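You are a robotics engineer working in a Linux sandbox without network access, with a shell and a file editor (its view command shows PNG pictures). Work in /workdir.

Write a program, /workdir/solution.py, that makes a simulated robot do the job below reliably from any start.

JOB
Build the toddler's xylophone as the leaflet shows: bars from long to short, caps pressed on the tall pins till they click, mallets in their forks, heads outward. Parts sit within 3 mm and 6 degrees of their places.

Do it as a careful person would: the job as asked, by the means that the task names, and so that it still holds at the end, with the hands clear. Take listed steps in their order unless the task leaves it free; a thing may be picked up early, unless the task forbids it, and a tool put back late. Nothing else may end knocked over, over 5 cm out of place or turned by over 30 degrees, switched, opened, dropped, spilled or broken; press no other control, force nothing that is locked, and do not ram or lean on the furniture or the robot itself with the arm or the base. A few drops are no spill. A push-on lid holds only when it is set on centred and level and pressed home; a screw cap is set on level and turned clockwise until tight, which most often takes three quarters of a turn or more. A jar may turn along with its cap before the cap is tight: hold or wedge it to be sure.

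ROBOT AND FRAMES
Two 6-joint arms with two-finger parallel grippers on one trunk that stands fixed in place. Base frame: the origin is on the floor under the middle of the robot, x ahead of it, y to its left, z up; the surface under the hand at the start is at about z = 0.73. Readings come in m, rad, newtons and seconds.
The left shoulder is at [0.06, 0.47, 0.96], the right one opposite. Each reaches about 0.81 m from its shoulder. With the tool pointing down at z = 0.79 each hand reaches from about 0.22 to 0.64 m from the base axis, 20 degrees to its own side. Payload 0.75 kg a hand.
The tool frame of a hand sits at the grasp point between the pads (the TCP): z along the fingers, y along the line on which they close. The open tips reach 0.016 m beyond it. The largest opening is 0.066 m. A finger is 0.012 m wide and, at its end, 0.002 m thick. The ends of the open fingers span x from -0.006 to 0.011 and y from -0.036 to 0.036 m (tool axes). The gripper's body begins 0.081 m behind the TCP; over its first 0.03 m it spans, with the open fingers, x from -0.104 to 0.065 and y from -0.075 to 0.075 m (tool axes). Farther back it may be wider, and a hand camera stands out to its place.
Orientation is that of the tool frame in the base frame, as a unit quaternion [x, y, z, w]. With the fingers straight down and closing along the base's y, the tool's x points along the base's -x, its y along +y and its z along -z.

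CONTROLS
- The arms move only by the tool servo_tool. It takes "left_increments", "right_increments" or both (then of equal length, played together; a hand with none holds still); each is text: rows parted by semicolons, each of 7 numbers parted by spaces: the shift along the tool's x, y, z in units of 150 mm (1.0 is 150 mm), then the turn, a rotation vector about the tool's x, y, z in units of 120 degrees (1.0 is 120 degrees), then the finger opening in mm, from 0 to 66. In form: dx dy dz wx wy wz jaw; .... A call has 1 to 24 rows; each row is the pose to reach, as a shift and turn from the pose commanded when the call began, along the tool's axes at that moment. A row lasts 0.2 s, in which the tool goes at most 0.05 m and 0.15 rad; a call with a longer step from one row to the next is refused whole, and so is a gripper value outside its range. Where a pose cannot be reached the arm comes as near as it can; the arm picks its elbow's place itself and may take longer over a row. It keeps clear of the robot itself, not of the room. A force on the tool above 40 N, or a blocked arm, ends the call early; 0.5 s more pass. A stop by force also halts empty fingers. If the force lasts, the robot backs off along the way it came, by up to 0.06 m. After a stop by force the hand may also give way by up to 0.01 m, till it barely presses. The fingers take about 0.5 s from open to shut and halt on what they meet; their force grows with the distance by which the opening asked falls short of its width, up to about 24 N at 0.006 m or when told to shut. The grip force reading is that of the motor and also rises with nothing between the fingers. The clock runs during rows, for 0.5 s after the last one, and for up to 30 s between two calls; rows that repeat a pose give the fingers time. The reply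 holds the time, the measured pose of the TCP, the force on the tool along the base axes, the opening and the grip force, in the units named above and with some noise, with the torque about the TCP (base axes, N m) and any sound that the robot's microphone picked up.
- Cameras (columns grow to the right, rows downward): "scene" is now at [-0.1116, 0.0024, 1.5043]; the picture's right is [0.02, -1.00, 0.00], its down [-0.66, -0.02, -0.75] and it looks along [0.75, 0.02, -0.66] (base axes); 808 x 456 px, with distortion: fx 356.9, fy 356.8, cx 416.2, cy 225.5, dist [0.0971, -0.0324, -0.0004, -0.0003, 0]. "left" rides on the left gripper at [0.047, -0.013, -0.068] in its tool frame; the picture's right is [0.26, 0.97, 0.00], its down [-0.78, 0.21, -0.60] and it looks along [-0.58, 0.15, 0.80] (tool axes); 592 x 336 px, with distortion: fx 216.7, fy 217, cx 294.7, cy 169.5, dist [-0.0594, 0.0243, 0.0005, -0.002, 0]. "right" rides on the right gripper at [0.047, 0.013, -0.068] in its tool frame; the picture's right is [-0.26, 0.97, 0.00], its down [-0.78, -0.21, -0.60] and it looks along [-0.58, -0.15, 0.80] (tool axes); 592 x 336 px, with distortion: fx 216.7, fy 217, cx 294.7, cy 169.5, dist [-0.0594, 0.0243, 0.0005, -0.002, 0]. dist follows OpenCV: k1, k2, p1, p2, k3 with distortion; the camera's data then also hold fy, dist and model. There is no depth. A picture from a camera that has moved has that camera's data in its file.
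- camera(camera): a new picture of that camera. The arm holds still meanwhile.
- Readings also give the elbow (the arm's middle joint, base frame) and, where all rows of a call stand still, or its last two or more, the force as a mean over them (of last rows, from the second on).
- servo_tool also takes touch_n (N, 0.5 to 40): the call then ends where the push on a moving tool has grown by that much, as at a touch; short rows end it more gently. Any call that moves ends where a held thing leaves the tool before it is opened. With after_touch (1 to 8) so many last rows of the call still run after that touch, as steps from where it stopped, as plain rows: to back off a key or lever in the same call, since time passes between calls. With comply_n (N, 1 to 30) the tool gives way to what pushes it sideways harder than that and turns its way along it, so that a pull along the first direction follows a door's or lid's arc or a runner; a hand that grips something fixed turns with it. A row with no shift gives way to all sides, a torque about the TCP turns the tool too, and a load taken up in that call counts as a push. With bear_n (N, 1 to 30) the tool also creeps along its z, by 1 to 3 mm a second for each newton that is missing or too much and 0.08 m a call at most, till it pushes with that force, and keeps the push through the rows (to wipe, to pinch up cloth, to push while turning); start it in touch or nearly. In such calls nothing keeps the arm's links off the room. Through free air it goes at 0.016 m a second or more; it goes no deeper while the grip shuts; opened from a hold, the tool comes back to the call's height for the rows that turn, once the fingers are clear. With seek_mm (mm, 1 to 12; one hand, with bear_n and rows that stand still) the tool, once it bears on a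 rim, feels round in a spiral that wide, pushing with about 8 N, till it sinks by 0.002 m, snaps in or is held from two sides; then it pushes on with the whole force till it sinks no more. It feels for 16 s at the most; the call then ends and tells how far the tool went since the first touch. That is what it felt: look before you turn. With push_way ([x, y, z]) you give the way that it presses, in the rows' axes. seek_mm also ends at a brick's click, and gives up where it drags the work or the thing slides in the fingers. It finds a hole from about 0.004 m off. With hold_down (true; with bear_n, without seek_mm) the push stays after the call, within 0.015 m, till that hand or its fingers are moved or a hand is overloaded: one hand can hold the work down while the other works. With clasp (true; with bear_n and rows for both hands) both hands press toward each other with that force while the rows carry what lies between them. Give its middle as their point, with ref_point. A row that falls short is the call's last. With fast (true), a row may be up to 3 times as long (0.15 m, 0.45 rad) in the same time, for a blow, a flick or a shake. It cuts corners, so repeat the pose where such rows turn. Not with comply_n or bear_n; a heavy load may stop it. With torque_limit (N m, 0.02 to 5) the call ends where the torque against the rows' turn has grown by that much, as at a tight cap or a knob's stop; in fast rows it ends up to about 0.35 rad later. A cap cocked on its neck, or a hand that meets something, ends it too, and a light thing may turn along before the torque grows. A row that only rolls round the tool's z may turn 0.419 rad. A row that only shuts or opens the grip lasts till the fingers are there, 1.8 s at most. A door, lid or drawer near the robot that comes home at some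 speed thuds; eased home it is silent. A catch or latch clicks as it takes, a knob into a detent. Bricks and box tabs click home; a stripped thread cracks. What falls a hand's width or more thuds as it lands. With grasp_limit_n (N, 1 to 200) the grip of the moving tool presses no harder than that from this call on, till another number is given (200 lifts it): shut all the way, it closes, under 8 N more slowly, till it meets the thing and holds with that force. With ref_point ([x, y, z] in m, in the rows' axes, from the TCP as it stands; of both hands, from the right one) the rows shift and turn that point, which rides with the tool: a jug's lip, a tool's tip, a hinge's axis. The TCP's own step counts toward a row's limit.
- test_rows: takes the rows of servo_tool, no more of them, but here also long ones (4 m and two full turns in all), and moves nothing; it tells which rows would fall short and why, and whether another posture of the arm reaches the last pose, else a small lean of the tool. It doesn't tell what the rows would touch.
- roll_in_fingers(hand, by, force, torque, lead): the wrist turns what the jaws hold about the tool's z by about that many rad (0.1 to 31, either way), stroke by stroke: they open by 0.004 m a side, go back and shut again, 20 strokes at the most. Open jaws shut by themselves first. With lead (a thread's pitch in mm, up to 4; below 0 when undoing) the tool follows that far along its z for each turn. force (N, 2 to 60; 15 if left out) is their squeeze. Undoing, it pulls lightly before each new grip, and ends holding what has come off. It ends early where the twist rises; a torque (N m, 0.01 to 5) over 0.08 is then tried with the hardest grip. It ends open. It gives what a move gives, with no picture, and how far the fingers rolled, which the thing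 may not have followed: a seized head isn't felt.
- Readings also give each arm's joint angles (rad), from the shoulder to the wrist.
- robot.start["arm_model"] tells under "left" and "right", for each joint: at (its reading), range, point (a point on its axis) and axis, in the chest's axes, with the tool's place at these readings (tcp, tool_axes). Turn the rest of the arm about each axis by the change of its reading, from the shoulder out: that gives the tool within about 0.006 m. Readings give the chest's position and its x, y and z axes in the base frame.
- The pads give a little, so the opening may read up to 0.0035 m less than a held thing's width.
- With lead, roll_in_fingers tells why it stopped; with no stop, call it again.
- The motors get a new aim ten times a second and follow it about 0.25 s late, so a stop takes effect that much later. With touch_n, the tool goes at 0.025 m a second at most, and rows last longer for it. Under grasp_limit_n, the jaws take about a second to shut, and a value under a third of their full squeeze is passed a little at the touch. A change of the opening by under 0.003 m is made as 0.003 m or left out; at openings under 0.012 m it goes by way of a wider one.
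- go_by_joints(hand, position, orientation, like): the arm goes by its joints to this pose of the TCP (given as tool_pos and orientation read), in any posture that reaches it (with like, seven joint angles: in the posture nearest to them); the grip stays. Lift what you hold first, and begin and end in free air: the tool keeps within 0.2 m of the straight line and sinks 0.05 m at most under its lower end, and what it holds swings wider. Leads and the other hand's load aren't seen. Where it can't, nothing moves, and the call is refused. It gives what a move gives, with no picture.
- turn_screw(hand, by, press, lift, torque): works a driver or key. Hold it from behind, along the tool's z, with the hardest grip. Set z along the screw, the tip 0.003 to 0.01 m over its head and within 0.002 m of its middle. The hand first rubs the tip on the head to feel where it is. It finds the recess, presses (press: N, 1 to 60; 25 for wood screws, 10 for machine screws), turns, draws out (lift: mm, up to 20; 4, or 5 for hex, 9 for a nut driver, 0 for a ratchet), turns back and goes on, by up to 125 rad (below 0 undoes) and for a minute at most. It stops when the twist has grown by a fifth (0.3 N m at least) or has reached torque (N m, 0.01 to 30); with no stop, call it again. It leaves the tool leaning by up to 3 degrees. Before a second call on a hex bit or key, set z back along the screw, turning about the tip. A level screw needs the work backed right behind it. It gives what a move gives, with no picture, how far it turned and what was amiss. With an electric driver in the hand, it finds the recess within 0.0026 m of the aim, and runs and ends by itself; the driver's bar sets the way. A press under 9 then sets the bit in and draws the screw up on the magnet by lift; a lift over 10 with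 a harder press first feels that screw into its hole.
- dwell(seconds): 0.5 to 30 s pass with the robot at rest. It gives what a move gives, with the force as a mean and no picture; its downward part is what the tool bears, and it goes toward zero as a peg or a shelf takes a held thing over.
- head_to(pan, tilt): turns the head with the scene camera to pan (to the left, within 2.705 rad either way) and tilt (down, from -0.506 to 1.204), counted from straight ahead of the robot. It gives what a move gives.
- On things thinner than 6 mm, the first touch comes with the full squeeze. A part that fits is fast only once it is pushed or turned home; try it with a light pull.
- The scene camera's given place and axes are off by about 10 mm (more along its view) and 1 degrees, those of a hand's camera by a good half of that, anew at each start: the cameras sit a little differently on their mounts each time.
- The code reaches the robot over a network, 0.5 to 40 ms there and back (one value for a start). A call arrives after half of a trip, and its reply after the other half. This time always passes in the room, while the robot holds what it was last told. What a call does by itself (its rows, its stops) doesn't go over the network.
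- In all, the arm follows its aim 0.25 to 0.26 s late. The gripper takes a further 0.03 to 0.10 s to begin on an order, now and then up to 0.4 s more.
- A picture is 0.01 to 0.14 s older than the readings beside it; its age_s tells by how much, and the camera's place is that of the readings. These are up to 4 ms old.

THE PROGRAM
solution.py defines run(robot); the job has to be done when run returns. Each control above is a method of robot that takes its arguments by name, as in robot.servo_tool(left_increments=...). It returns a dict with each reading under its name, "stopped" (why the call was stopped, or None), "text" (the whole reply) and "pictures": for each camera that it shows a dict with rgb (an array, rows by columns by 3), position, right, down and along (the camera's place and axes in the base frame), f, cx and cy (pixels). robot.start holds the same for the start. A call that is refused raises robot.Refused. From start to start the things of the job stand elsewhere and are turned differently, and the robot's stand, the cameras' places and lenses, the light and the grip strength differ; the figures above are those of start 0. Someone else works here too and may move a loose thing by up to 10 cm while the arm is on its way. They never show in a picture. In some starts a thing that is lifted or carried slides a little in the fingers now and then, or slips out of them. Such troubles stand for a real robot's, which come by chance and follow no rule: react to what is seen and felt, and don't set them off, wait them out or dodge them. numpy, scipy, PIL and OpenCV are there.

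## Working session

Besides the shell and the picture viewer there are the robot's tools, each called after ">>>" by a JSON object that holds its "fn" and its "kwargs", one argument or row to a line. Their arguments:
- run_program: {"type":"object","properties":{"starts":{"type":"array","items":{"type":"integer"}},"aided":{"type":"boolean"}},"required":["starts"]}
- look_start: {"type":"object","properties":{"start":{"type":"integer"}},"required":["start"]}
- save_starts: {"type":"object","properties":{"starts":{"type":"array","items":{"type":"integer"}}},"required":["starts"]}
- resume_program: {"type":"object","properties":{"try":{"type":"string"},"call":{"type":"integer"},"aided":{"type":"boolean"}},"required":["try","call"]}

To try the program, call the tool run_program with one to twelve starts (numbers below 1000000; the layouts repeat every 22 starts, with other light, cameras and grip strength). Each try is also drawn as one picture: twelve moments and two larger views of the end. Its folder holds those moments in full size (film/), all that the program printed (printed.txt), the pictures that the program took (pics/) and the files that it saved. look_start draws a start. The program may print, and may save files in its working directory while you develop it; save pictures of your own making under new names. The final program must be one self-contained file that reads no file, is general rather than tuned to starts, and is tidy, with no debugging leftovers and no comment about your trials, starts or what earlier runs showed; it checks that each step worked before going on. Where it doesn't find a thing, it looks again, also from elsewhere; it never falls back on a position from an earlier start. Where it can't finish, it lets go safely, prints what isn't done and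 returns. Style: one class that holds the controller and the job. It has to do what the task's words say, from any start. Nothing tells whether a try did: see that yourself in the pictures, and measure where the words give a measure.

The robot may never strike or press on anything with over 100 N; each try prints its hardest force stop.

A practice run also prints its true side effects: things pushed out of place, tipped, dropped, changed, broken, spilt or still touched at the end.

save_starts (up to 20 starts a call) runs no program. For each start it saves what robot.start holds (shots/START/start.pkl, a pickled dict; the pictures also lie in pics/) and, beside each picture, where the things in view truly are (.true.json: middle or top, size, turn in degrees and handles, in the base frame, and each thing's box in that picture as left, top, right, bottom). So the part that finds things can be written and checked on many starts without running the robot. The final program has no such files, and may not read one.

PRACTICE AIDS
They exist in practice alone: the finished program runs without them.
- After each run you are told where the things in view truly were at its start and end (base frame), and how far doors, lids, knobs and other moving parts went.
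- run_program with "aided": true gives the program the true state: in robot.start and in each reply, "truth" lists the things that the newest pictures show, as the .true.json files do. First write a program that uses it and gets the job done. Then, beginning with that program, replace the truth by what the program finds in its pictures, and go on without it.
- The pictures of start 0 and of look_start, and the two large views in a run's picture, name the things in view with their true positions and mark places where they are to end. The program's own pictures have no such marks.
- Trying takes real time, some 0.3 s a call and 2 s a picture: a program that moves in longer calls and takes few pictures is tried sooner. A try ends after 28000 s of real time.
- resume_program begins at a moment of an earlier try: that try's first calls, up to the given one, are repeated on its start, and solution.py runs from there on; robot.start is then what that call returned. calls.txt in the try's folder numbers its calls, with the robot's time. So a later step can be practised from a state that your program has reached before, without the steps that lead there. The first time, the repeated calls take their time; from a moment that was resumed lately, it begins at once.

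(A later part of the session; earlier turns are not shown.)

```bash
cd /workdir && wc -l src/*.py && cat src/a_geometry.py src/b_models.py
```

```text
  172 src/a_geometry.py
  317 src/b_models.py
  313 src/c_vision.py
  335 src/d_control.py
  174 src/e_survey.py
   96 src/f_plan.py
  219 src/g_job.py
 1626 total
"""Builds the toy xylophone: bars on the pins, caps on the tall pins, mallets in the forks.

The arms' readings are calibrated against the xylophone's frame, and every part is measured
with a hand camera before it is gripped and again in the grip. Lengths are in metres; the
world's axes are those of the robot's base, with z counted from the top of the mat.
"""
from functools import partial
from itertools import product
from types import SimpleNamespace

import cv2
import numpy as np
from scipy import ndimage
from scipy.spatial.transform import Rotation

MM = 0.001
DEG = np.pi / 180
EX, EY, EZ = np.eye(3)


# ---------------------------------------------------------------- poses

def turn(vector):
    return Rotation.from_rotvec(vector).as_matrix()


def about(axis, angle):
    return turn(np.multiply.outer(angle, axis))


def pose(rotation, position):
    shape = np.broadcast_shapes(np.shape(rotation)[:-2], np.shape(position)[:-1])
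    T = np.zeros(shape + (4, 4))
    T[..., :3, :3], T[..., :3, 3], T[..., 3, 3] = rotation, position, 1
    return T


def shift(x=0.0, y=0.0, z=0.0):
    return pose(np.eye(3), [x, y, z])


def flat(x, y, z, yaw):
    return pose(about(EZ, yaw), [x, y, z])


def heading(T):
    return np.arctan2(T[1, 0], T[0, 0])


def inv(T):
    return np.linalg.inv(T)


def apply(T, points):
    return np.asarray(points) @ np.swapaxes(T[..., :3, :3], -1, -2) + (
        T[:3, 3] if T.ndim == 2 else T[..., None, :3, 3])


def from_twist(x):
    return pose(turn(x[..., 3:]), x[..., :3])


def to_twist(T):
    return np.concatenate([T[..., :3, 3], Rotation.from_matrix(T[..., :3, :3]).as_rotvec()], -1)


def stride(poses):
    """The steps from pose to pose, as shares of what a plain row of the servo may be."""
    steps = to_twist(inv(poses[:-1]) @ poses[1:])
    return np.maximum(length(steps[:, :3]) / 0.05, length(steps[:, 3:]) / 0.15)


def length(v):
    return np.linalg.norm(v, axis=-1)


def unit(v):
    return v / np.maximum(length(v), 1e-12)[..., None]


def grid(*axes):
    """All combinations of the values, one to a row."""
    return np.stack(np.meshgrid(*axes, indexing="ij"), -1).reshape(-1, len(axes))


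def lack(value, ample):
    """A cost that rises from 0 to 1 as the value falls from ample to nothing, and is endless below that."""
    return np.where(value > 0, (1 - np.minimum(value / ample, 1)) ** 2, np.inf)


def spread(millimetres, degrees):
    """Covariance of a pose from its standard deviations."""
    return np.diag(np.r_[np.ones(3) * millimetres * MM, np.ones(3) * degrees * DEG] ** 2)


def spread_in(R, millimetres, degrees):
    """The same in a thing's own axes R, from standard deviations along the outer axes."""
    both = np.kron(np.eye(2), R[:3, :3])
    return both.T @ spread(np.array(millimetres), np.array(degrees)) @ both


def leaning(azimuth, tilt):
    """The tool's axes when it leans by tilt toward azimuth, with its camera on top."""
    return about(EZ, azimuth) @ about(EY, -np.asarray(tilt)) @ np.diag([1.0, -1.0, -1.0])


# ---------------------------------------------------------------- the arms

HANDS = ("left", "right")
SIDE = {"left": 1, "right": -1}
SHOULDER = {"left": np.array([0.06, 0.47, 0.96]), "right": np.array([0.06, -0.47, 0.96])}
UPPER_ARM, FOREARM, HAND_LENGTH = 0.3059, 0.3, 0.2
JOINT_LOW = np.array([-1.7, -1.0, 0.22, -2.2, 0.25, -3.0])
JOINT_HIGH = np.array([1.7, 1.40, 2.7, 2.2, 2.1, 3.0])
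JOINT_SPARE = np.array([0.1, 0.014, 0.12, 0.3, 0.15, 0.04])      # beyond the working range, short of the stops
JOINT_STIFFNESS = np.array([280, 280, 250, 85, 70, 70])          # N m per rad
JOINT_ZERO = np.array([0, 0.1974, -0.1974, 0, 0, 0])
MOUNT = {"left": from_twist(np.r_[0.0474, -0.013, -0.0677, np.radians([-31.15, -23.96, 72.41])]),
         "right": from_twist(np.r_[0.0474, 0.013, -0.0677, np.radians([-25.7, -33.38, 100.81])])}


def joint_signs(hand):
    return np.where([1, 0, 0, 1, 0, 1], -SIDE[hand], 1)


def forward(hand, q):
    """The tool's pose in the base frame. The joints turn about z, y, y, z, y, z in turn."""
    upper = about(EZ, q[..., 0]) @ about(EY, q[..., 1])
    fore = upper @ about(EY, q[..., 2])
    tool = fore @ about(EZ, q[..., 3]) @ about(EY, q[..., 4]) @ about(EZ, q[..., 5])
    reach = UPPER_ARM * upper[..., 2] + FOREARM * fore[..., 2] + HAND_LENGTH * tool[..., 2]
    return pose(tool, SHOULDER[hand] + reach)


def inverse(hand, T):
    """Joint angles for a tool pose, elbow up. Out of reach, the elbow's angle is negative."""
    wrist = T[..., :3, 3] - HAND_LENGTH * T[..., :3, 2] - SHOULDER[hand]
    waist = np.arctan2(wrist[..., 1], wrist[..., 0])
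    cosine = ((wrist ** 2).sum(-1) - UPPER_ARM ** 2 - FOREARM ** 2) / (2 * UPPER_ARM * FOREARM)
    elbow = np.arccos(np.clip(cosine, -1, 1)) - np.maximum(cosine - 1, 0)
    shoulder = (np.arctan2(length(wrist[..., :2]), wrist[..., 2])
                - np.arctan2(FOREARM * np.sin(elbow), UPPER_ARM + FOREARM * np.cos(elbow)))
    R = about(EY, -shoulder - elbow) @ about(EZ, -waist) @ T[..., :3, :3]
    return np.stack([waist, shoulder, elbow, np.arctan2(R[..., 1, 2], R[..., 0, 2]),
                     np.arccos(np.clip(R[..., 2, 2], -1, 1)), np.arctan2(R[..., 2, 1], -R[..., 2, 0])], -1)


def leeway(q):
    """How far the joints are from the ends of their working range."""
    return np.minimum(q - JOINT_LOW, JOINT_HIGH - q).min(-1)


def sagging(q):
    """By how much each joint's trail is scaled: the shoulder's grows with the arm's outreach."""
    scale = np.ones_like(q)
    scale[..., 1] = np.maximum(0.3, (np.sin(q[..., 1]) + np.sin(q[..., 1] + q[..., 2])) / 1.85)
    return scale


def raised(hand, q, height):
    """Joint angles for the tool that much higher, and drawn in a little."""
    T = forward(hand, q)
    inward = unit((SHOULDER[hand] - T[:3, 3]) * [1, 1, 0])
    above = inverse(hand, shift(*(height * (EZ + 0.25 * inward))) @ T)
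    above[5] = q[5] + (above[5] - q[5] + np.pi) % (2 * np.pi) - np.pi
    return np.clip(above, JOINT_LOW, JOINT_HIGH)


def lookout(hand, spot):
    azimuth, tilt, x, y, z = spot
    return pose(leaning(SIDE[hand] * azimuth * DEG, tilt * DEG), [x, SIDE[hand] * y, z])


# ---------------------------------------------------------------- shapes of the things
# The frame's own axes: x away from the robot, y to the left, origin under the plate's middle.

MAT_HEIGHT, TABLE, MAT_BORDER = 0.739, -9 * MM, 7 * MM
PLATE_NEAR, PLATE_FAR, PLATE_HALF_WIDTH = -91.1 * MM, 93 * MM, 185 * MM
PLATE_BOTTOM, PLATE_TOP = 2.2 * MM, 14.2 * MM
BAR_NAMES = ("red", "orange", "yellow", "green", "teal", "blue", "purple", "pink")
BAR_LENGTH = 0.16 * 2 ** (-np.array([0, 2, 4, 5, 7, 9, 11, 12]) / 24)
BAR_WIDTH, BAR_THICKNESS, HOLE_RADIUS = 24 * MM, 11 * MM, 3.5 * MM
HOLE_OFFSET = 0.276 * BAR_LENGTH
SLOT_X, SLOT_Y = 33.4 * MM, (3.5 - np.arange(8)) * 44 * MM
DOT_RADIUS = 8.7 * MM
RAILS = ((70.85 * MM, 0.0435), (-3.93 * MM, -0.0443))        # x at the middle, and slope
RAIL_TOP, RAIL_HALF_LENGTH, FELT_HALF_WIDTH = 32.9 * MM, 175.8 * MM, 6 * MM
BAR_SEAT, TALL_PIN, SHORT_PIN = RAIL_TOP + 6.5 * MM, RAIL_TOP + 22 * MM, RAIL_TOP + 16 * MM
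CAP_RADIUS, CAP_HEIGHT, CAP_SEAT = 8 * MM, 14 * MM, RAIL_TOP + 20 * MM
FORK_X, FORK_Y, FORK_SEAT = -74.5 * MM, (35 * MM, 135 * MM), 15.5 * MM
HEAD_Y, HEAD_RADIUS, HANDLE_RADIUS, HANDLE_LENGTH = 165.3 * MM, 13 * MM, 6.25 * MM, 148 * MM

WOOD = np.array([185.0, 150.0, 100.0])
DOT_COLOURS = np.array([[170, 35, 20], [205, 115, 15], [195, 160, 30], [80, 125, 40],
                        [45, 125, 105], [45, 80, 120], [110, 60, 120], [195, 125, 115]], float)
BAR_HUES = np.array([9, 27.5, 44.4, 88, 167, 208.5, 292, 359])
BAR_SATURATIONS = np.array([0.86, 0.82, 0.71, 0.59, 0.54, 0.42, 0.34, 0.31])
BAR_CHROMAS = np.array([145, 160, 150, 72, 68, 60, 42, 62])


def box(T, half):
    return SimpleNamespace(T=T, half=np.asarray(half, float))


def moved(T, boxes):
    return [box(T @ b.T, b.half) for b in boxes]


TRUNK_PLATE = box(shift(), [0.19, 1, 0.11])


def leaflet_box(mat):
    """The leaflet stands behind the mat's middle and leans back."""
    return box(mat.T @ pose(about(EY, 15 * DEG), [mat.half[0] + 5 * MM, 0, 0]) @ shift(0.03, 0, 0.13), [0.03, 0.19, 0.14])


def fork_boxes(x, y, floor):
    return [box(shift(x, y, floor + 11 * MM), np.array([12.5, 5, 11]) * MM)]


def frame_boxes():
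    boxes = [box(shift(3 * MM, 0, PLATE_TOP / 2), [94 * MM, PLATE_HALF_WIDTH, PLATE_TOP / 2])]
    for x, slope in RAILS:
        boxes.append(box(flat(x, 0, RAIL_TOP / 2, -slope), [7 * MM, RAIL_HALF_LENGTH, RAIL_TOP / 2]))
    for y, offset in zip(SLOT_Y, HOLE_OFFSET):
        for x, top in ((SLOT_X + offset, TALL_PIN), (SLOT_X - offset, SHORT_PIN)):
            boxes.append(box(shift(x, y, (top + RAIL_TOP) / 2), [2.5 * MM, 2.5 * MM, (top - RAIL_TOP) / 2]))
    for y in FORK_Y:
        boxes += fork_boxes(FORK_X, y, PLATE_TOP) + fork_boxes(FORK_X, -y, PLATE_TOP)
    return boxes


def bar_boxes(index):
    return [box(np.eye(4), [BAR_LENGTH[index] / 2, BAR_WIDTH / 2, BAR_THICKNESS / 2])]


def cap_boxes():
    return [box(np.eye(4), [0.9 * CAP_RADIUS, 0.9 * CAP_RADIUS, CAP_HEIGHT / 2])]


def mallet_boxes():
    """The mallet's origin is the middle of its head; the handle points along -x."""
    return [box(np.eye(4), [0.9 * HEAD_RADIUS] * 3),
            box(shift(-HANDLE_LENGTH / 2), [HANDLE_LENGTH / 2, HANDLE_RADIUS, HANDLE_RADIUS])]


def corners_of(boxes):
    return np.array([apply(b.T, grid(*[(-1, 1)] * 3) * b.half) for b in boxes])


def finger_pieces(jaw):
    """The fingers as convex pieces of eight corners each, in the tool's axes, tips first."""
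    # Each cut: z, the x of its lower side, and x and y of its upper inner and outer corner.
    cuts = np.array([[16, -1, 9.1, -0.2, 9.1, 2], [-16, -12.4, 19, 2.5, 15.8, 15.7],
                     [-45, -22.6, 27, 5.5, 21.5, 30], [-72, -27, 27, 10, 24, 36]]) * MM
    rings = np.stack([cuts[:, [1, 3, 0]], cuts[:, [1, 5, 0]], cuts[:, [2, 3, 0]], cuts[:, [4, 5, 0]]], 1) + jaw / 2 * EY
    return np.array([rings[k:k + 2].reshape(8, 3) * [1, side, 1] for k in range(3) for side in (1, -1)])


def body_pieces(hand):
    """The rest of the hand, a little larger than life: rail, motor, wrist, camera and camera block."""
    spans = np.array([[[-30, 30], [-79, 79], [-105, -69]], [[-30, 30], [-28, 28], [-150, -100]],
                      [[-45, 45], [-45, 45], [-240, -140]], [[25, 65], [0, 26 * SIDE[hand]], [-88, -62]],
                      [[-85, -25], [-15, 15], [-145, -115]]]) * MM
    block = box(pose(about(EY, 25 * DEG), np.array([-88, 0, -117]) * MM), np.array([24, 24, 17]) * MM)
    return np.concatenate([[grid(*span) for span in spans], corners_of([block])])


def clearances(pieces, poses, boxes, enough=0.04):
    """For each pose, the least gap between the convex pieces and the boxes (by separating axes)."""
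    back = inv(np.array([b.T for b in boxes]))
    halves = np.array([b.half for b in boxes])
    ends = np.array([(a, a + bit) for bit in (1, 2, 4) for a in range(8) if not a & bit]).T
    gaps = np.full(len(poses), enough)
    for first in range(0, len(poses), 50):
        corners = apply(back @ poses[first:first + 50, None], pieces.reshape(-1, 3))
        corners = corners.reshape(corners.shape[:2] + pieces.shape)
        rough = (np.maximum(corners.min(3), -corners.max(3)) - halves[:, None]).max(-1)
        at, which, piece = np.nonzero(rough < enough)
        near = corners[at, which, piece]
        edges = near[:, ends[1]] - near[:, ends[0]]
        faces = np.cross(edges[:, [0, 3, 4, 7, 0, 3]], edges[:, [4, 7, 8, 11, 8, 11]])
        axes = unit(np.concatenate([faces] + [np.cross(edges, axis) for axis in (EX, EY, EZ)], 1) + 1e-12)
        spans = axes @ np.swapaxes(near, 1, 2)
        fine = np.maximum(spans.min(2), -spans.max(2)) - (abs(axes) * halves[which, None]).sum(-1)
        np.minimum.at(gaps, first + at, np.maximum(fine.max(1, initial=-1), rough[at, which, piece]))
    return gaps


# ---------------------------------------------------------------- outlines for fitting
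# An outline has a row for each point: its place, the edge's direction, the way out of the thing,
# and the mix of colours that grows outward (zeros where any change of colour will do).

def edge(a, b, outward, mix=(0, 0, 0), step=4 * MM):
    a, b = np.asarray(a, float), np.asarray(b, float)
    count = max(2, int(length(b - a) / step))
    points = a + np.outer((np.arange(count) + 0.5) / count, b - a)
    return np.c_[points, np.tile(np.r_[unit(b - a), outward, mix], (count, 1))]


def ring(centre, radius, mix=(0, 0, 0), count=16):
    angle = np.arange(count) * 2 * np.pi / count
    out = np.c_[np.cos(angle), np.sin(angle), 0 * angle]
    return np.c_[centre + radius * out, np.cross(EZ, out), out, np.tile(mix, (count, 1))]


def carried(outline, T):
    rows = (outline.reshape(-1, 4, 3) @ T[:3, :3].T).reshape(-1, 12)
    return np.c_[rows[:, :3] + T[:3, 3], rows[:, 3:9], outline[:, 9:]]


def frame_outline(seated, eye):
    """The frame's edges and dots, with the parts that are on it."""
    rows = [carried(part.outline(apply(inv(part.seat), eye)), part.seat)[::2] for part in seated]
    widening = RAILS[0][1] * PLATE_HALF_WIDTH
    corners = np.array([[PLATE_FAR - widening, -PLATE_HALF_WIDTH, 0], [PLATE_FAR + widening, PLATE_HALF_WIDTH, 0],
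                        [PLATE_NEAR, PLATE_HALF_WIDTH, 0], [PLATE_NEAR, -PLATE_HALF_WIDTH, 0]])
    for a, b in zip(corners, np.roll(corners, -1, 0)):
        rounded, out = 12 * MM * unit(b - a), np.cross(unit(b - a), EZ)
        level = EZ * (PLATE_TOP if (eye - a) @ out < 0 else PLATE_BOTTOM)
        rows.append(edge(a + rounded + level, b - rounded + level, out, (-0.8, -0.2, 0.3)))
    for x, slope in RAILS:
        middle, along = np.array([x, 0, RAIL_TOP]), RAIL_HALF_LENGTH * np.array([slope, 1, 0])
        for side in (1, -1):
            across = side * FELT_HALF_WIDTH * EX
            rows.append(edge(middle + across - along, middle + across + along, side * EX, (0.6, 0.4, 0)))
            end = middle + side * along
            rows.append(edge(end - 4 * MM * EX, end + 4 * MM * EX, side * EY, (0.6, 0.4, 0), 2 * MM))
    for y, colour in zip(SLOT_Y, DOT_COLOURS):
        mix = WOOD - colour
        rows.append(ring([SLOT_X, y, PLATE_TOP], DOT_RADIUS, unit(mix - 0.7 * WOOD * (mix @ WOOD) / (WOOD @ WOOD))))
    return np.vstack(rows)


def finger_outline(jaw, eye):
    rows, lighter = [], (0.5, 0.3, 0.4)
    for side in (1, -1):
        def at(x, y, z):
            return np.array([x * MM, side * (jaw / 2 + y * MM), z * MM])
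        rows.append(edge(at(9.5, 2.67, 14.1), at(14.26, 12.9, -9.6), EX, lighter, 1.3 * MM))
        if side * eye[1] < jaw / 2 - 2 * MM:
            rows.append(edge(at(-1.7, 0.11, 13.2), at(-16.44, 4.22, -27.7), -EX, lighter, 1.8 * MM))
            rows.append(edge(at(7.2, -0.17, 16), at(1.3, -0.17, 16), EZ, lighter, 0.9 * MM))
    return np.vstack(rows)


def bar_outline(index, eye):
    half = np.array([BAR_LENGTH[index], BAR_WIDTH, BAR_THICKNESS]) / 2
    rows = []
    for along, first, second in ((0, 1, 2), (1, 2, 0), (2, 0, 1)):
        for signs in grid((1, -1), (1, -1)):
            out = np.zeros(3)
            out[[first, second]] = signs
            facing = (eye - out * half) * out > 0
            if facing.sum() == 1:
                reach = np.eye(3)[along] * (half - 1.5 * MM)
                rows.append(edge(out * half - reach, out * half + reach, out, step=(3 if along == 0 else 1.5) * MM))
    for end in (1, -1):
        rows.append(ring([end * HOLE_OFFSET[index], 0, np.copysign(half[2], eye[2])], HOLE_RADIUS, count=14))
    return np.vstack(rows)


def turned_outline(eye, profile, count, step):
    """The silhouette of a convex thing that is round about z. The profile gives radii and heights, upward."""
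    radii, heights = np.transpose(profile)
    faces = np.vstack([[0, -1], np.c_[np.diff(heights), -np.diff(radii)], [0, 1]])
    rows = []
    for k, (radius, z) in enumerate(profile):
        rim = ring([0, 0, z], radius, count=count)
        outs = [unit(rim[:, 6:9] * sideways + EZ * upward) for sideways, upward in faces[k:k + 2]]
        rim[:, 6:9] = unit(outs[0] + outs[1])
        rows.append(rim[np.not_equal(*[((eye - rim[:, :3]) * out).sum(1) > 0 for out in outs])])
    if length(eye[:2]) > radii[0]:
        for angle in np.arctan2(eye[1], eye[0]) + np.array([1, -1]) * np.arccos(radii[0] / length(eye[:2])):
            out = np.array([np.cos(angle), np.sin(angle), 0])
            rows.append(edge(radii[0] * out + heights[0] * EZ, radii[0] * out + heights[1] * EZ, out, step=step))
    return np.vstack(rows)


def cap_outline(eye):
    """A cap's hole is at its -z end; the other end is bevelled."""
    half = CAP_HEIGHT / 2
    rows = turned_outline(eye, ((CAP_RADIUS, -half), (CAP_RADIUS, half - 3 * MM), (0.8 * CAP_RADIUS, half)), 48, 2 * MM)
    close_above = length(eye) < 0.1 and unit(eye)[2] > 0.94
    return np.vstack([rows, ring(half * EZ, 0.8 * CAP_RADIUS, count=24)]) if close_above else rows


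def mallet_outline(eye):
    lying = about(EY, -90 * DEG)
    handle = turned_outline(eye @ lying, ((HANDLE_RADIUS, HEAD_RADIUS + 2 * MM), (HANDLE_RADIUS, HANDLE_LENGTH)), 20, 2.5 * MM)
    handle = handle[handle[:, 2] > HEAD_RADIUS + 2.5 * MM]
    sine = HEAD_RADIUS / length(eye)
    head = ring([0, 0, HEAD_RADIUS * sine], HEAD_RADIUS * np.sqrt(1 - sine ** 2), count=48)
    facing = turn(unit(np.cross(EZ, eye)) * np.arccos(unit(eye)[2]))
    return np.vstack([carried(handle, pose(lying, np.zeros(3))), carried(head, pose(facing, np.zeros(3)))])


# ---------------------------------------------------------------- the parts and their places
# A grip is the tool's pose in a part's axes. Each comes with a cost: 0 for the best of them.

PAD = np.array([4, 0, 13.5]) * MM        # the spot between the fingertips that is brought to a part's middle
JAW_SPARE = 9 * MM
UPSIDE_DOWN = pose(about(EY, np.pi), np.zeros(3))


def bar_grips():
    along, tilt = grid(np.arange(-35, 46, 10) * MM, np.arange(-55, 56, 5) * DEG).T
    grips = pose(leaning(0 * tilt, tilt), np.outer(along, EX) + 1.5 * MM * EZ) @ shift(*-PAD)
    return grips, ((along - 5 * MM) / 0.025) ** 2


def cap_grips():
    higher, tilt = grid((0, 3 * MM), np.arange(-180, 180, 5) * DEG).T
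    return pose(leaning(0 * tilt, tilt), np.outer(higher * np.sign(np.cos(tilt)), EZ)) @ shift(*-PAD), 1.0 * (higher > 0)


def mallet_grips():
    on_handle = grid(np.arange(-65, -19, 5) * MM, (0, np.pi), np.arange(-55, 56, 5) * DEG)
    on_head = grid([0], np.arange(-90, 91, 6) * DEG, np.arange(-180, 180, 6) * DEG)
    along, azimuth, tilt = np.vstack([on_handle, on_head]).T
    grips = pose(leaning(azimuth, tilt), np.outer(along, EX)) @ shift(*(4 * MM * EZ - PAD))
    pieces = np.concatenate([finger_pieces(2 * HEAD_RADIUS), body_pieces("left"), body_pieces("right")])
    clear = (along < 0) | (clearances(pieces, grips, mallet_boxes()[1:]) > 3 * MM)
    return grips[clear], np.where(along < 0, 0, 1.5)[clear]


def new_part(kind, index=None):
    """A part's pose T is None while it is held or isn't known; its seat is its pose on the frame.

    Its symmetries are the turns that leave it as it is, its rests the ways that it can lie on a level,
    its tumbles the ways that it can have fallen, and its marks the points that have to meet the frame.
    """
    part = SimpleNamespace(kind=kind, index=index, name=kind, T=None, seat=None, in_hand=None, failures=0)
    yaws = np.arange(0, 360, 15) * DEG
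    if kind == "bar":
        part.name, part.boxes, part.outline = BAR_NAMES[index] + " bar", bar_boxes(index), partial(bar_outline, index)
        part.grips, part.costs = bar_grips()
        part.symmetries = pose(about(EZ, [0, np.pi]), np.zeros(3))
        part.rests = pose(about(EZ, yaws[:12]), EZ * BAR_THICKNESS / 2)
        part.tumbles = about(EX, np.arange(0, 180, 15) * DEG)
        part.marks = np.array([[end * HOLE_OFFSET[index], 0, -BAR_THICKNESS / 2] for end in (1, -1)])
    elif kind == "cap":
        part.boxes, part.outline = cap_boxes(), cap_outline
        part.grips, part.costs = cap_grips()
        part.symmetries = pose(about(EZ, yaws), np.zeros(3))
        part.rests = np.concatenate([[shift(z=CAP_HEIGHT / 2)], pose(about(EZ, yaws) @ about(EY, 90 * DEG), EZ * CAP_RADIUS)])
        part.tumbles = part.rests[[0, *range(1, 25, 2)], :3, :3]
        part.marks = np.array([[0, 0, -CAP_HEIGHT / 2]])
    else:
        part.boxes, part.outline = mallet_boxes(), mallet_outline
        part.grips, part.costs = mallet_grips()
        part.symmetries = pose(about(EX, np.arange(0, 360, 6) * DEG), np.zeros(3))
        part.rests = pose(about(EZ, yaws) @ about(EY, (HANDLE_RADIUS - HEAD_RADIUS) / HANDLE_LENGTH), EZ * HEAD_RADIUS)
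        part.tumbles = [np.eye(3)]
        part.marks = np.array([[y - HEAD_Y, 0, 0] for y in FORK_Y])
    return part


def width_in(part, grip):
    """How wide the fingers have to be to pass the part."""
    if part.kind == "mallet":
        return 2 * np.where(apply(grip, [PAD])[..., 0, 0] > -HEAD_RADIUS, HEAD_RADIUS, HANDLE_RADIUS)
    if part.kind == "cap":
        return np.full(grip.shape[:-2], 2 * CAP_RADIUS)
    skew = np.round(np.arcsin(abs(grip[..., 0, 1])) / (6 * DEG)) * 6 * DEG
    return BAR_WIDTH / np.cos(skew) + 26 * MM * np.tan(skew)


def askew(tools, skew):
    """The tool's poses with the fingertips levelled and turned about the vertical."""
    across = tools[..., :3, 1]
    middle = apply(tools, [PAD])[..., 0, :] - 11 * MM * tools[..., :3, 2] * [1, 1, 0]
    swing = about(EZ, skew) @ turn(np.cross(across, unit(across * [1, 1, 0])))
    return pose(swing, middle) @ pose(np.eye(3), -middle) @ tools


def new_places():
    """The places on the frame in the order of the leaflet."""
    def place(kind, index, name, seat):
        return SimpleNamespace(kind=kind, index=index, name=name, seat=seat, part=None, done=False)

    bars = [place("bar", k, f"the {name} bar", shift(SLOT_X, SLOT_Y[k], BAR_SEAT))
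            for k, name in enumerate(BAR_NAMES)]
    caps = [place("cap", k, f"the {name} bar's cap", shift(SLOT_X + HOLE_OFFSET[k], SLOT_Y[k], CAP_SEAT))
            for k, name in enumerate(BAR_NAMES)]
    mallets = [place("mallet", None, f"the {hand} mallet", flat(FORK_X, side * HEAD_Y, PLATE_TOP + FORK_SEAT, side * np.pi / 2))
               for hand, side in SIDE.items()]
    return bars + caps + mallets
```

```bash
cd /workdir && cat src/c_vision.py
```

```text
# ---------------------------------------------------------------- pictures

def make_view(picture, T, balance):
    """A picture with its lens and the camera's pose T; `free` marks what the hand doesn't hide."""
    image = picture["rgb"].astype(np.float32) * np.float32(balance)
    return SimpleNamespace(image=image, T=T, free=np.ones(image.shape[:2], np.uint8),
                           focal=np.array([picture["f"], picture["fy"]]),
                           centre=np.array([picture["cx"], picture["cy"]]), lens=picture["dist"])


def project(view, points):
    """Pixels of points given in the camera's axes."""
    depth = np.maximum(points[..., 2], 1e-4)
    x, y = points[..., 0] / depth, points[..., 1] / depth
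    r = np.minimum(x * x + y * y, 4)
    k1, k2, p1, p2, k3 = view.lens
    gain = 1 + r * (k1 + r * (k2 + r * k3))
    bent = np.stack([x * gain + 2 * p1 * x * y + p2 * (r + 2 * x * x),
                     y * gain + p1 * (r + 2 * y * y) + 2 * p2 * x * y], -1)
    return np.clip(bent * view.focal + view.centre, -1e4, 1e4)


def pixels_of(view, points):
    return project(view, apply(inv(view.T), points))


def on_level(view, pixels, height):
    """The points at that height which the pixels show."""
    normalized = (np.float64(pixels).reshape(-1, 1, 2) - view.centre) / view.focal
    rays = cv2.undistortPoints(normalized, np.eye(3), np.asarray(view.lens))[:, 0]
    rays = np.c_[rays, np.ones(len(rays))] @ view.T[:3, :3].T
    return view.T[:3, 3] + rays * ((height - view.T[2, 3]) / np.minimum(rays[:, 2], -0.02))[:, None]


def sample(image, pixels, smooth=cv2.INTER_CUBIC):
    if not pixels.size:
        return np.zeros(pixels.shape[:-1] + image.shape[2:], image.dtype)
    rows = np.float32(pixels).reshape(-1, pixels.shape[-2], 2)
    values = cv2.remap(image, rows, None, smooth, borderMode=cv2.BORDER_REPLICATE)
    return values.reshape(pixels.shape[:-1] + image.shape[2:])


def in_sight(view, pixels):
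    size = np.array(view.free.shape[::-1])
    inside = ((pixels > 3) & (pixels < size - 4)).all(-1)
    return inside & (sample(view.free, pixels, cv2.INTER_NEAREST) > 0)


def hide(view, corners, margin=3):
    """Marks the convex thing with these corners, in the camera's axes, as being in the way."""
    points = corners[:, None] + (corners - corners[:, None]) * np.linspace(0, 0.5, 9)[:, None, None, None]
    points = points.reshape(-1, 3)
    points = points[length(points[:, :2]) < 2.5 * points[:, 2]]
    if len(points) > 2:
        outline = cv2.convexHull(np.int32(np.round(project(view, points))))
        cv2.fillConvexPoly(view.free, outline, 0)
        cv2.polylines(view.free, [outline], True, 0, 2 * margin)


def shadowed(points, eye, boxes):
    """Which points lie behind one of the boxes, seen from the eye."""
    if not boxes:
        return np.zeros(len(points), bool)
    back = inv(np.array([b.T for b in boxes]))
    half = np.array([b.half for b in boxes])[:, None] + MM
    start = apply(back, points)
    ray = unit(apply(back, eye[None]) - start) + 1e-9
    first, second = (-half - start) / ray, (half - start) / ray
    enter, leave = np.minimum(first, second).max(-1), np.maximum(first, second).min(-1)
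    return ((enter < leave) & (leave > 3 * MM)).any(0)


def traced(view, outline, T, boxes):
    """The outline's rows that no box hides, with their pixels and outward normals."""
    to_camera = inv(view.T) @ T
    rows = outline(inv(to_camera)[:3, 3])
    rows = rows[~shadowed(apply(T, rows[:, :3]), view.T[:3, 3], boxes)]
    pixels = project(view, apply(to_camera, rows[:, :3]))
    along, out = (project(view, apply(to_camera, rows[:, :3] + 1e-4 * rows[:, k:k + 3])) - pixels for k in (3, 6))
    normals = unit(along)[:, ::-1] * [1, -1]
    return rows, pixels, normals * np.where((normals * out).sum(1) < 0, -1, 1)[:, None]


def steepness(change, mixes):
    return np.where(mixes.any(-1), (change * mixes).sum(-1), length(change) * 0.7)


def find_edges(image, pixels, normals, mixes, reach):
    """Looks along each normal for the nearest strong edge: its offset in pixels, and if there is one."""
    steps = np.arange(-reach - 1.5, reach + 1.51, 0.25)
    line = pixels[:, None] + normals[:, None] * steps[:, None]
    profile = np.mean([sample(image, line + k * normals[:, None, ::-1] * [1, -1]) for k in (-0.8, 0, 0.8)], 0)
    slope = ndimage.gaussian_filter1d(profile, 2, axis=1, order=1) * 4
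    strength = steepness(slope, mixes[:, None])
    peak = (strength[:, 5:-5] >= strength[:, 4:-6]) & (strength[:, 5:-5] >= strength[:, 6:-4])
    weighted = strength[:, 5:-5] * peak * np.exp(-0.5 * (steps[5:-5] / reach) ** 2)
    best, each = np.argmax(weighted, 1) + 5, np.arange(len(pixels))
    before, top, after = (strength[each, best + k] for k in (-1, 0, 1))
    offsets = steps[best] + 0.25 * np.clip(0.5 * (before - after) / (before - 2 * top + after - 1e-9), -1, 1)
    return offsets, (weighted.max(1) > 0) & (top > 5)


def fit_outline(views, outline, expected, covariance, reaches, start=None, boxes=()):
    """Moves a thing's pose till its outline lies on the edges in the views.

    The covariance, in the thing's own axes, tells how far it may be from the expected pose.
    The result has the pose, its covariance, the number and share of the points that agree,
    and the strain: the squared distance from the expected pose in standard deviations.
    """
    T = expected if start is None else start
    prior = inv(covariance)
    information, count, total = prior, 0, 1
    for reach in reaches:
        slopes, offsets, total = [np.zeros((0, 6))], [np.zeros(0)], 0
        for view in views:
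            rows, pixels, normals = traced(view, outline, T, boxes)
            keep = in_sight(view, pixels)
            if keep.sum() < 3:
                continue
            rows, pixels, normals = rows[keep], pixels[keep], normals[keep]
            offset, found = find_edges(view.image, pixels, normals, rows[:, 9:], reach)
            to_camera = inv(view.T) @ T
            pull = np.stack([((project(view, apply(to_camera, rows[:, :3] + 1e-5 * axis)) - pixels) * normals).sum(1)
                             for axis in (EX, EY, EZ)], -1) / 1e-5
            slopes.append(np.c_[pull, np.cross(rows[:, :3], pull)][found])
            offsets.append(offset[found])
            total += len(rows)
        slopes, offsets = np.vstack(slopes), np.concatenate(offsets)
        astray, step = to_twist(inv(expected) @ T), np.zeros(6)
        for scale in (2, 1, 0.5, 0.3, 0.3):
            weights = 1 / (1 + ((offsets - slopes @ step) / (scale * reach)) ** 2) / (0.3 + 0.2 * reach) ** 2
            information = slopes.T @ (slopes * weights[:, None]) + prior
            step = np.linalg.solve(information, slopes.T @ (weights * offsets) - prior @ astray)
        T = T @ from_twist(step)
        count = int((abs(offsets - slopes @ step) < 0.7).sum())
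    return SimpleNamespace(T=T, covariance=inv(information), count=count, share=count / max(total, 1),
                           strain=(astray + step) @ prior @ (astray + step))


def best_placements(views, outline, candidates, count=1, blur=2.5):
    """Of poses that are turned much alike, those that lay the outline on the strongest edges."""
    scores = np.zeros(len(candidates))
    for view in views:
        rows, _, normals = traced(view, outline, candidates[len(candidates) // 2], ())
        every = max(1, len(rows) // 120)
        rows, across = rows[::every], blur * normals[::every]
        soft = cv2.GaussianBlur(view.image, (0, 0), blur)
        for first in range(0, len(candidates), 4000):
            pixels = project(view, apply(inv(view.T) @ candidates[first:first + 4000], rows[:, :3]))
            rise = sample(soft, pixels + across, cv2.INTER_LINEAR) - sample(soft, pixels - across, cv2.INTER_LINEAR)
            strength = np.sqrt(np.clip(steepness(rise, rows[:, 9:]), 0, 60))
            scores[first:first + 4000] += (strength * in_sight(view, pixels)).sum(1)
    best = []
    for _ in range(count):
        best.append(candidates[np.argmax(scores)])
        scores[length(candidates[:, :3, 3] - best[-1][:3, 3]) < 0.02] = 0
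    return best


# ---------------------------------------------------------------- finding the parts

def colouring(rgb):
    """Hue in degrees, chroma and saturation."""
    red, green, blue = np.moveaxis(rgb, -1, 0)
    first, second = red - (green + blue) / 2, 0.866 * (green - blue)
    return np.degrees(np.arctan2(second, first)), np.hypot(first, second), 1 - rgb.min(-1) / (rgb.max(-1) + 1)


def hue_gap(first, second):
    return abs((first - second + 180) % 360 - 180)


def colour_at(view, points):
    """The middling colour of those of the points that are in sight, or None."""
    pixels = pixels_of(view, points)
    pixels = pixels[in_sight(view, pixels)]
    return np.median(sample(view.image, pixels, cv2.INTER_LINEAR), 0) if len(pixels) > 2 else None


def patches(view, mask, height):
    """The patches of a mask, laid on a level: middle, heading, length, width and area of each."""
    mask = cv2.morphologyEx(np.uint8(mask) & view.free, cv2.MORPH_OPEN, np.ones((3, 3), np.uint8))
    for contour in cv2.findContours(mask, cv2.RETR_EXTERNAL, cv2.CHAIN_APPROX_SIMPLE)[0]:
        if cv2.contourArea(contour) > 20:
            points = np.float32(on_level(view, contour, height)[:, :2] / MM)
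            middle, sides, angle = cv2.minAreaRect(points)
            if length(np.array(middle) * MM - view.T[:2, 3]) < 1.7 * (view.T[2, 3] - height):
                yield SimpleNamespace(middle=np.array(middle) * MM, heading=(angle + 90 * (sides[1] > sides[0])) * DEG,
                                      long=max(sides) * MM, wide=min(sides) * MM, area=cv2.contourArea(points) * MM ** 2)


def bar_named(view, index, T):
    """Tells whether the face that a bar at T would show has that bar's colour."""
    eye = apply(inv(T), view.T[:3, 3])
    face = grid(np.linspace(-0.45, 0.45, 24) * BAR_LENGTH[index], (-7 * MM, 7 * MM), [np.copysign(5 * MM, eye[2])])
    colour = colour_at(view, apply(T, face))
    if colour is None:
        return False
    hue, chroma, saturation = colouring(colour)
    gaps = np.hypot(hue_gap(hue, BAR_HUES) / 12, (saturation - BAR_SATURATIONS) / 0.3)
    return gaps.argmin() == index and gaps.min() < 2.5 and chroma > 0.45 * BAR_CHROMAS[index]


def bar_guesses(view, index, floor):
    """Poses where patches of the bar's colour and shape lie, best first."""
    hue, chroma, _ = view.colours
    near = hue_gap(hue, BAR_HUES[index]) < (11, 8, 9, 30, 22, 16, 35, 18)[index]
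    guesses, full = [], BAR_LENGTH[index]
    for level in (1.1, 0.9, 0.72, 0.55, 0.4):
        for patch in patches(view, near & (chroma > level * BAR_CHROMAS[index]), BAR_THICKNESS):
            if 0.04 < patch.long < full + 0.025 and 0.016 < patch.wide < 0.045 and patch.area > 0.6 * patch.long * patch.wide:
                guesses.append((abs(patch.long - full) / 3 + abs(patch.wide - BAR_WIDTH), patch))
    taken = []
    for _, patch in sorted(guesses, key=lambda guess: guess[0]):
        if all(length(patch.middle - other) > 0.025 for other in taken):
            taken.append(patch.middle)
            height = floor(patch.middle) + BAR_THICKNESS
            top = on_level(view, pixels_of(view, np.r_[patch.middle, BAR_THICKNESS]), height)[0]
            slack = max(full - patch.long, 0) / 2 + 6 * MM
            moves = grid(np.arange(-slack, slack, 1.5 * MM), np.arange(-6, 7, 1.5) * MM, np.arange(-4, 5, 2) * DEG)
            around = flat(*top[:2], height - BAR_THICKNESS / 2, patch.heading) @ pose(about(EZ, moves[:, 2]), moves * [1, 1, 0])
            yield best_placements([view], partial(bar_outline, index), around, blur=1.3)[0]


def cap_coloured(view, T):
    """Tells whether a cap at T would be whitish, and stand out from what is round it."""
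    across = ring(np.zeros(3), 1, count=16)[:, :3] @ view.T[:3, :3].T
    inside = colour_at(view, T[:3, 3] + 5 * MM * across)
    pixels = pixels_of(view, T[:3, 3] + 15 * MM * across)
    if inside is None or not (inside[2] > 0.7 * inside[1] > 60 and 0.82 * inside[0] < inside[1] < 1.1 * inside[0]):
        return False
    return (length(sample(view.image, pixels, cv2.INTER_LINEAR) - inside) > 25).mean() > 0.7


def cap_guesses(view, floor):
    """Places of whitish spots of a cap's size."""
    white, taken = view.smooth.min(-1), []
    pale = view.colours[2] < 0.33
    for level in (95, 120, 145, 170):
        for patch in patches(view, pale & (white > level), CAP_HEIGHT / 2):
            if 9 * MM < patch.wide < 24 * MM and patch.long < 40 * MM and all(length(patch.middle - other) > 0.012 for other in taken):
                taken.append(patch.middle)
                seen = pixels_of(view, np.r_[patch.middle, CAP_HEIGHT / 2])
                yield on_level(view, seen, floor(patch.middle) + CAP_HEIGHT / 2)[0]


def hole_shown(view, T):
    """Looks at the end of a cap that faces the camera: is its middle darker than all of its rim? None if it can't be seen."""
    eye = apply(inv(T), view.T[:3, 3])
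    middle = np.copysign(CAP_HEIGHT / 2, eye[2]) * EZ
    if abs(unit(eye - middle)[2]) < 0.35 or not in_sight(view, pixels_of(view, apply(T, [middle])))[0]:
        return None
    inner, rim = (sample(view.image, pixels_of(view, apply(T, points))).sum(-1)
                  for points in (middle + grid(*[np.arange(-2, 2.1, 0.5) * MM] * 2, [0]), ring(middle, 5 * MM)[:, :3]))
    return bool(inner.min() < 0.78 * np.sort(rim)[1])


def cap_upset(view, T):
    """Tells whether the end of a cap that faces the camera shows it to be the other way round."""
    hole = hole_shown(view, T)
    return hole is not None and hole == (apply(inv(T), view.T[:3, 3])[2] > 0)


def mallet_guesses(view, floor):
    """Poses of mallets with their heads at round red patches."""
    hue, chroma, saturation = view.colours
    for patch in patches(view, (hue_gap(hue, 6) < 13) & (saturation > 0.5) & (chroma > 45), FORK_SEAT):
        if 16 * MM < patch.wide < 36 * MM and patch.long < 50 * MM:
            height = floor(patch.middle) + FORK_SEAT
            head = on_level(view, pixels_of(view, np.r_[patch.middle, FORK_SEAT]), height)[0]
            turned = pose(about(EZ, np.arange(0, 360, 1.5) * DEG), head)
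            pixels = project(view, apply(inv(view.T) @ turned, grid(-np.arange(0.02, 0.14, 0.005), (0, 0.011, -0.011), [0])))
            warmth = (sample(view.smooth, pixels, cv2.INTER_LINEAR) @ [1, 0.5, -1]).reshape(len(turned), -1, 3)
            ridge = np.clip(warmth[..., 0] - warmth[..., 1:].max(-1), -10, 40) * in_sight(view, pixels)[:, ::3]
            yield turned[ridge.sum(1).argmax()]


def mallet_coloured(view, T):
    colour = colour_at(view, T[:3, 3] + ring(np.zeros(3), 7 * MM)[:, :3] @ view.T[:3, :3].T)
    return colour is None or bool(hue_gap(colouring(colour)[0], 6) < 15 and colouring(colour)[2] > 0.4)


def looks_like(view, part, T):
    if part.kind == "bar":
        return bar_named(view, part.index, T)
    return cap_coloured(view, T) if part.kind == "cap" else mallet_coloured(view, T)


def guesses_for(view, part, floor):
    if not hasattr(view, "colours"):
        view.smooth = cv2.GaussianBlur(view.image, (0, 0), 1)
        view.colours = colouring(view.smooth)
    if part.kind == "bar":
        return bar_guesses(view, part.index, floor)
    return (shift(*spot) for spot in cap_guesses(view, floor)) if part.kind == "cap" else mallet_guesses(view, floor)


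def top_view(views, spots):
    """The middling colour that the views show at each spot of a level; zero where none shows it."""
    layers = []
    for view in views:
        pixels = pixels_of(view, spots.reshape(-1, 3)).reshape(spots.shape[:-1] + (2,))
        seen = in_sight(view, pixels) & (length(spots[..., :2] - view.T[:2, 3]) < 1.4 * view.T[2, 3])
        layers.append(np.ma.array(sample(view.image, pixels, cv2.INTER_LINEAR), mask=np.repeat(~seen[..., None], 3, -1)))
    return np.ma.median(np.ma.stack(layers), 0).filled(0)


def box_round(points, low, high):
    """The least upright box round the points, with its x nearest to the world's."""
    middle, sides, angle = cv2.minAreaRect(np.float32(points[:, :2]))
    quarters = int(round(angle / 90))
    return box(flat(*middle, (low + high) / 2, (angle - 90 * quarters) * DEG), np.r_[np.roll(sides, quarters), high - low] / 2)
```

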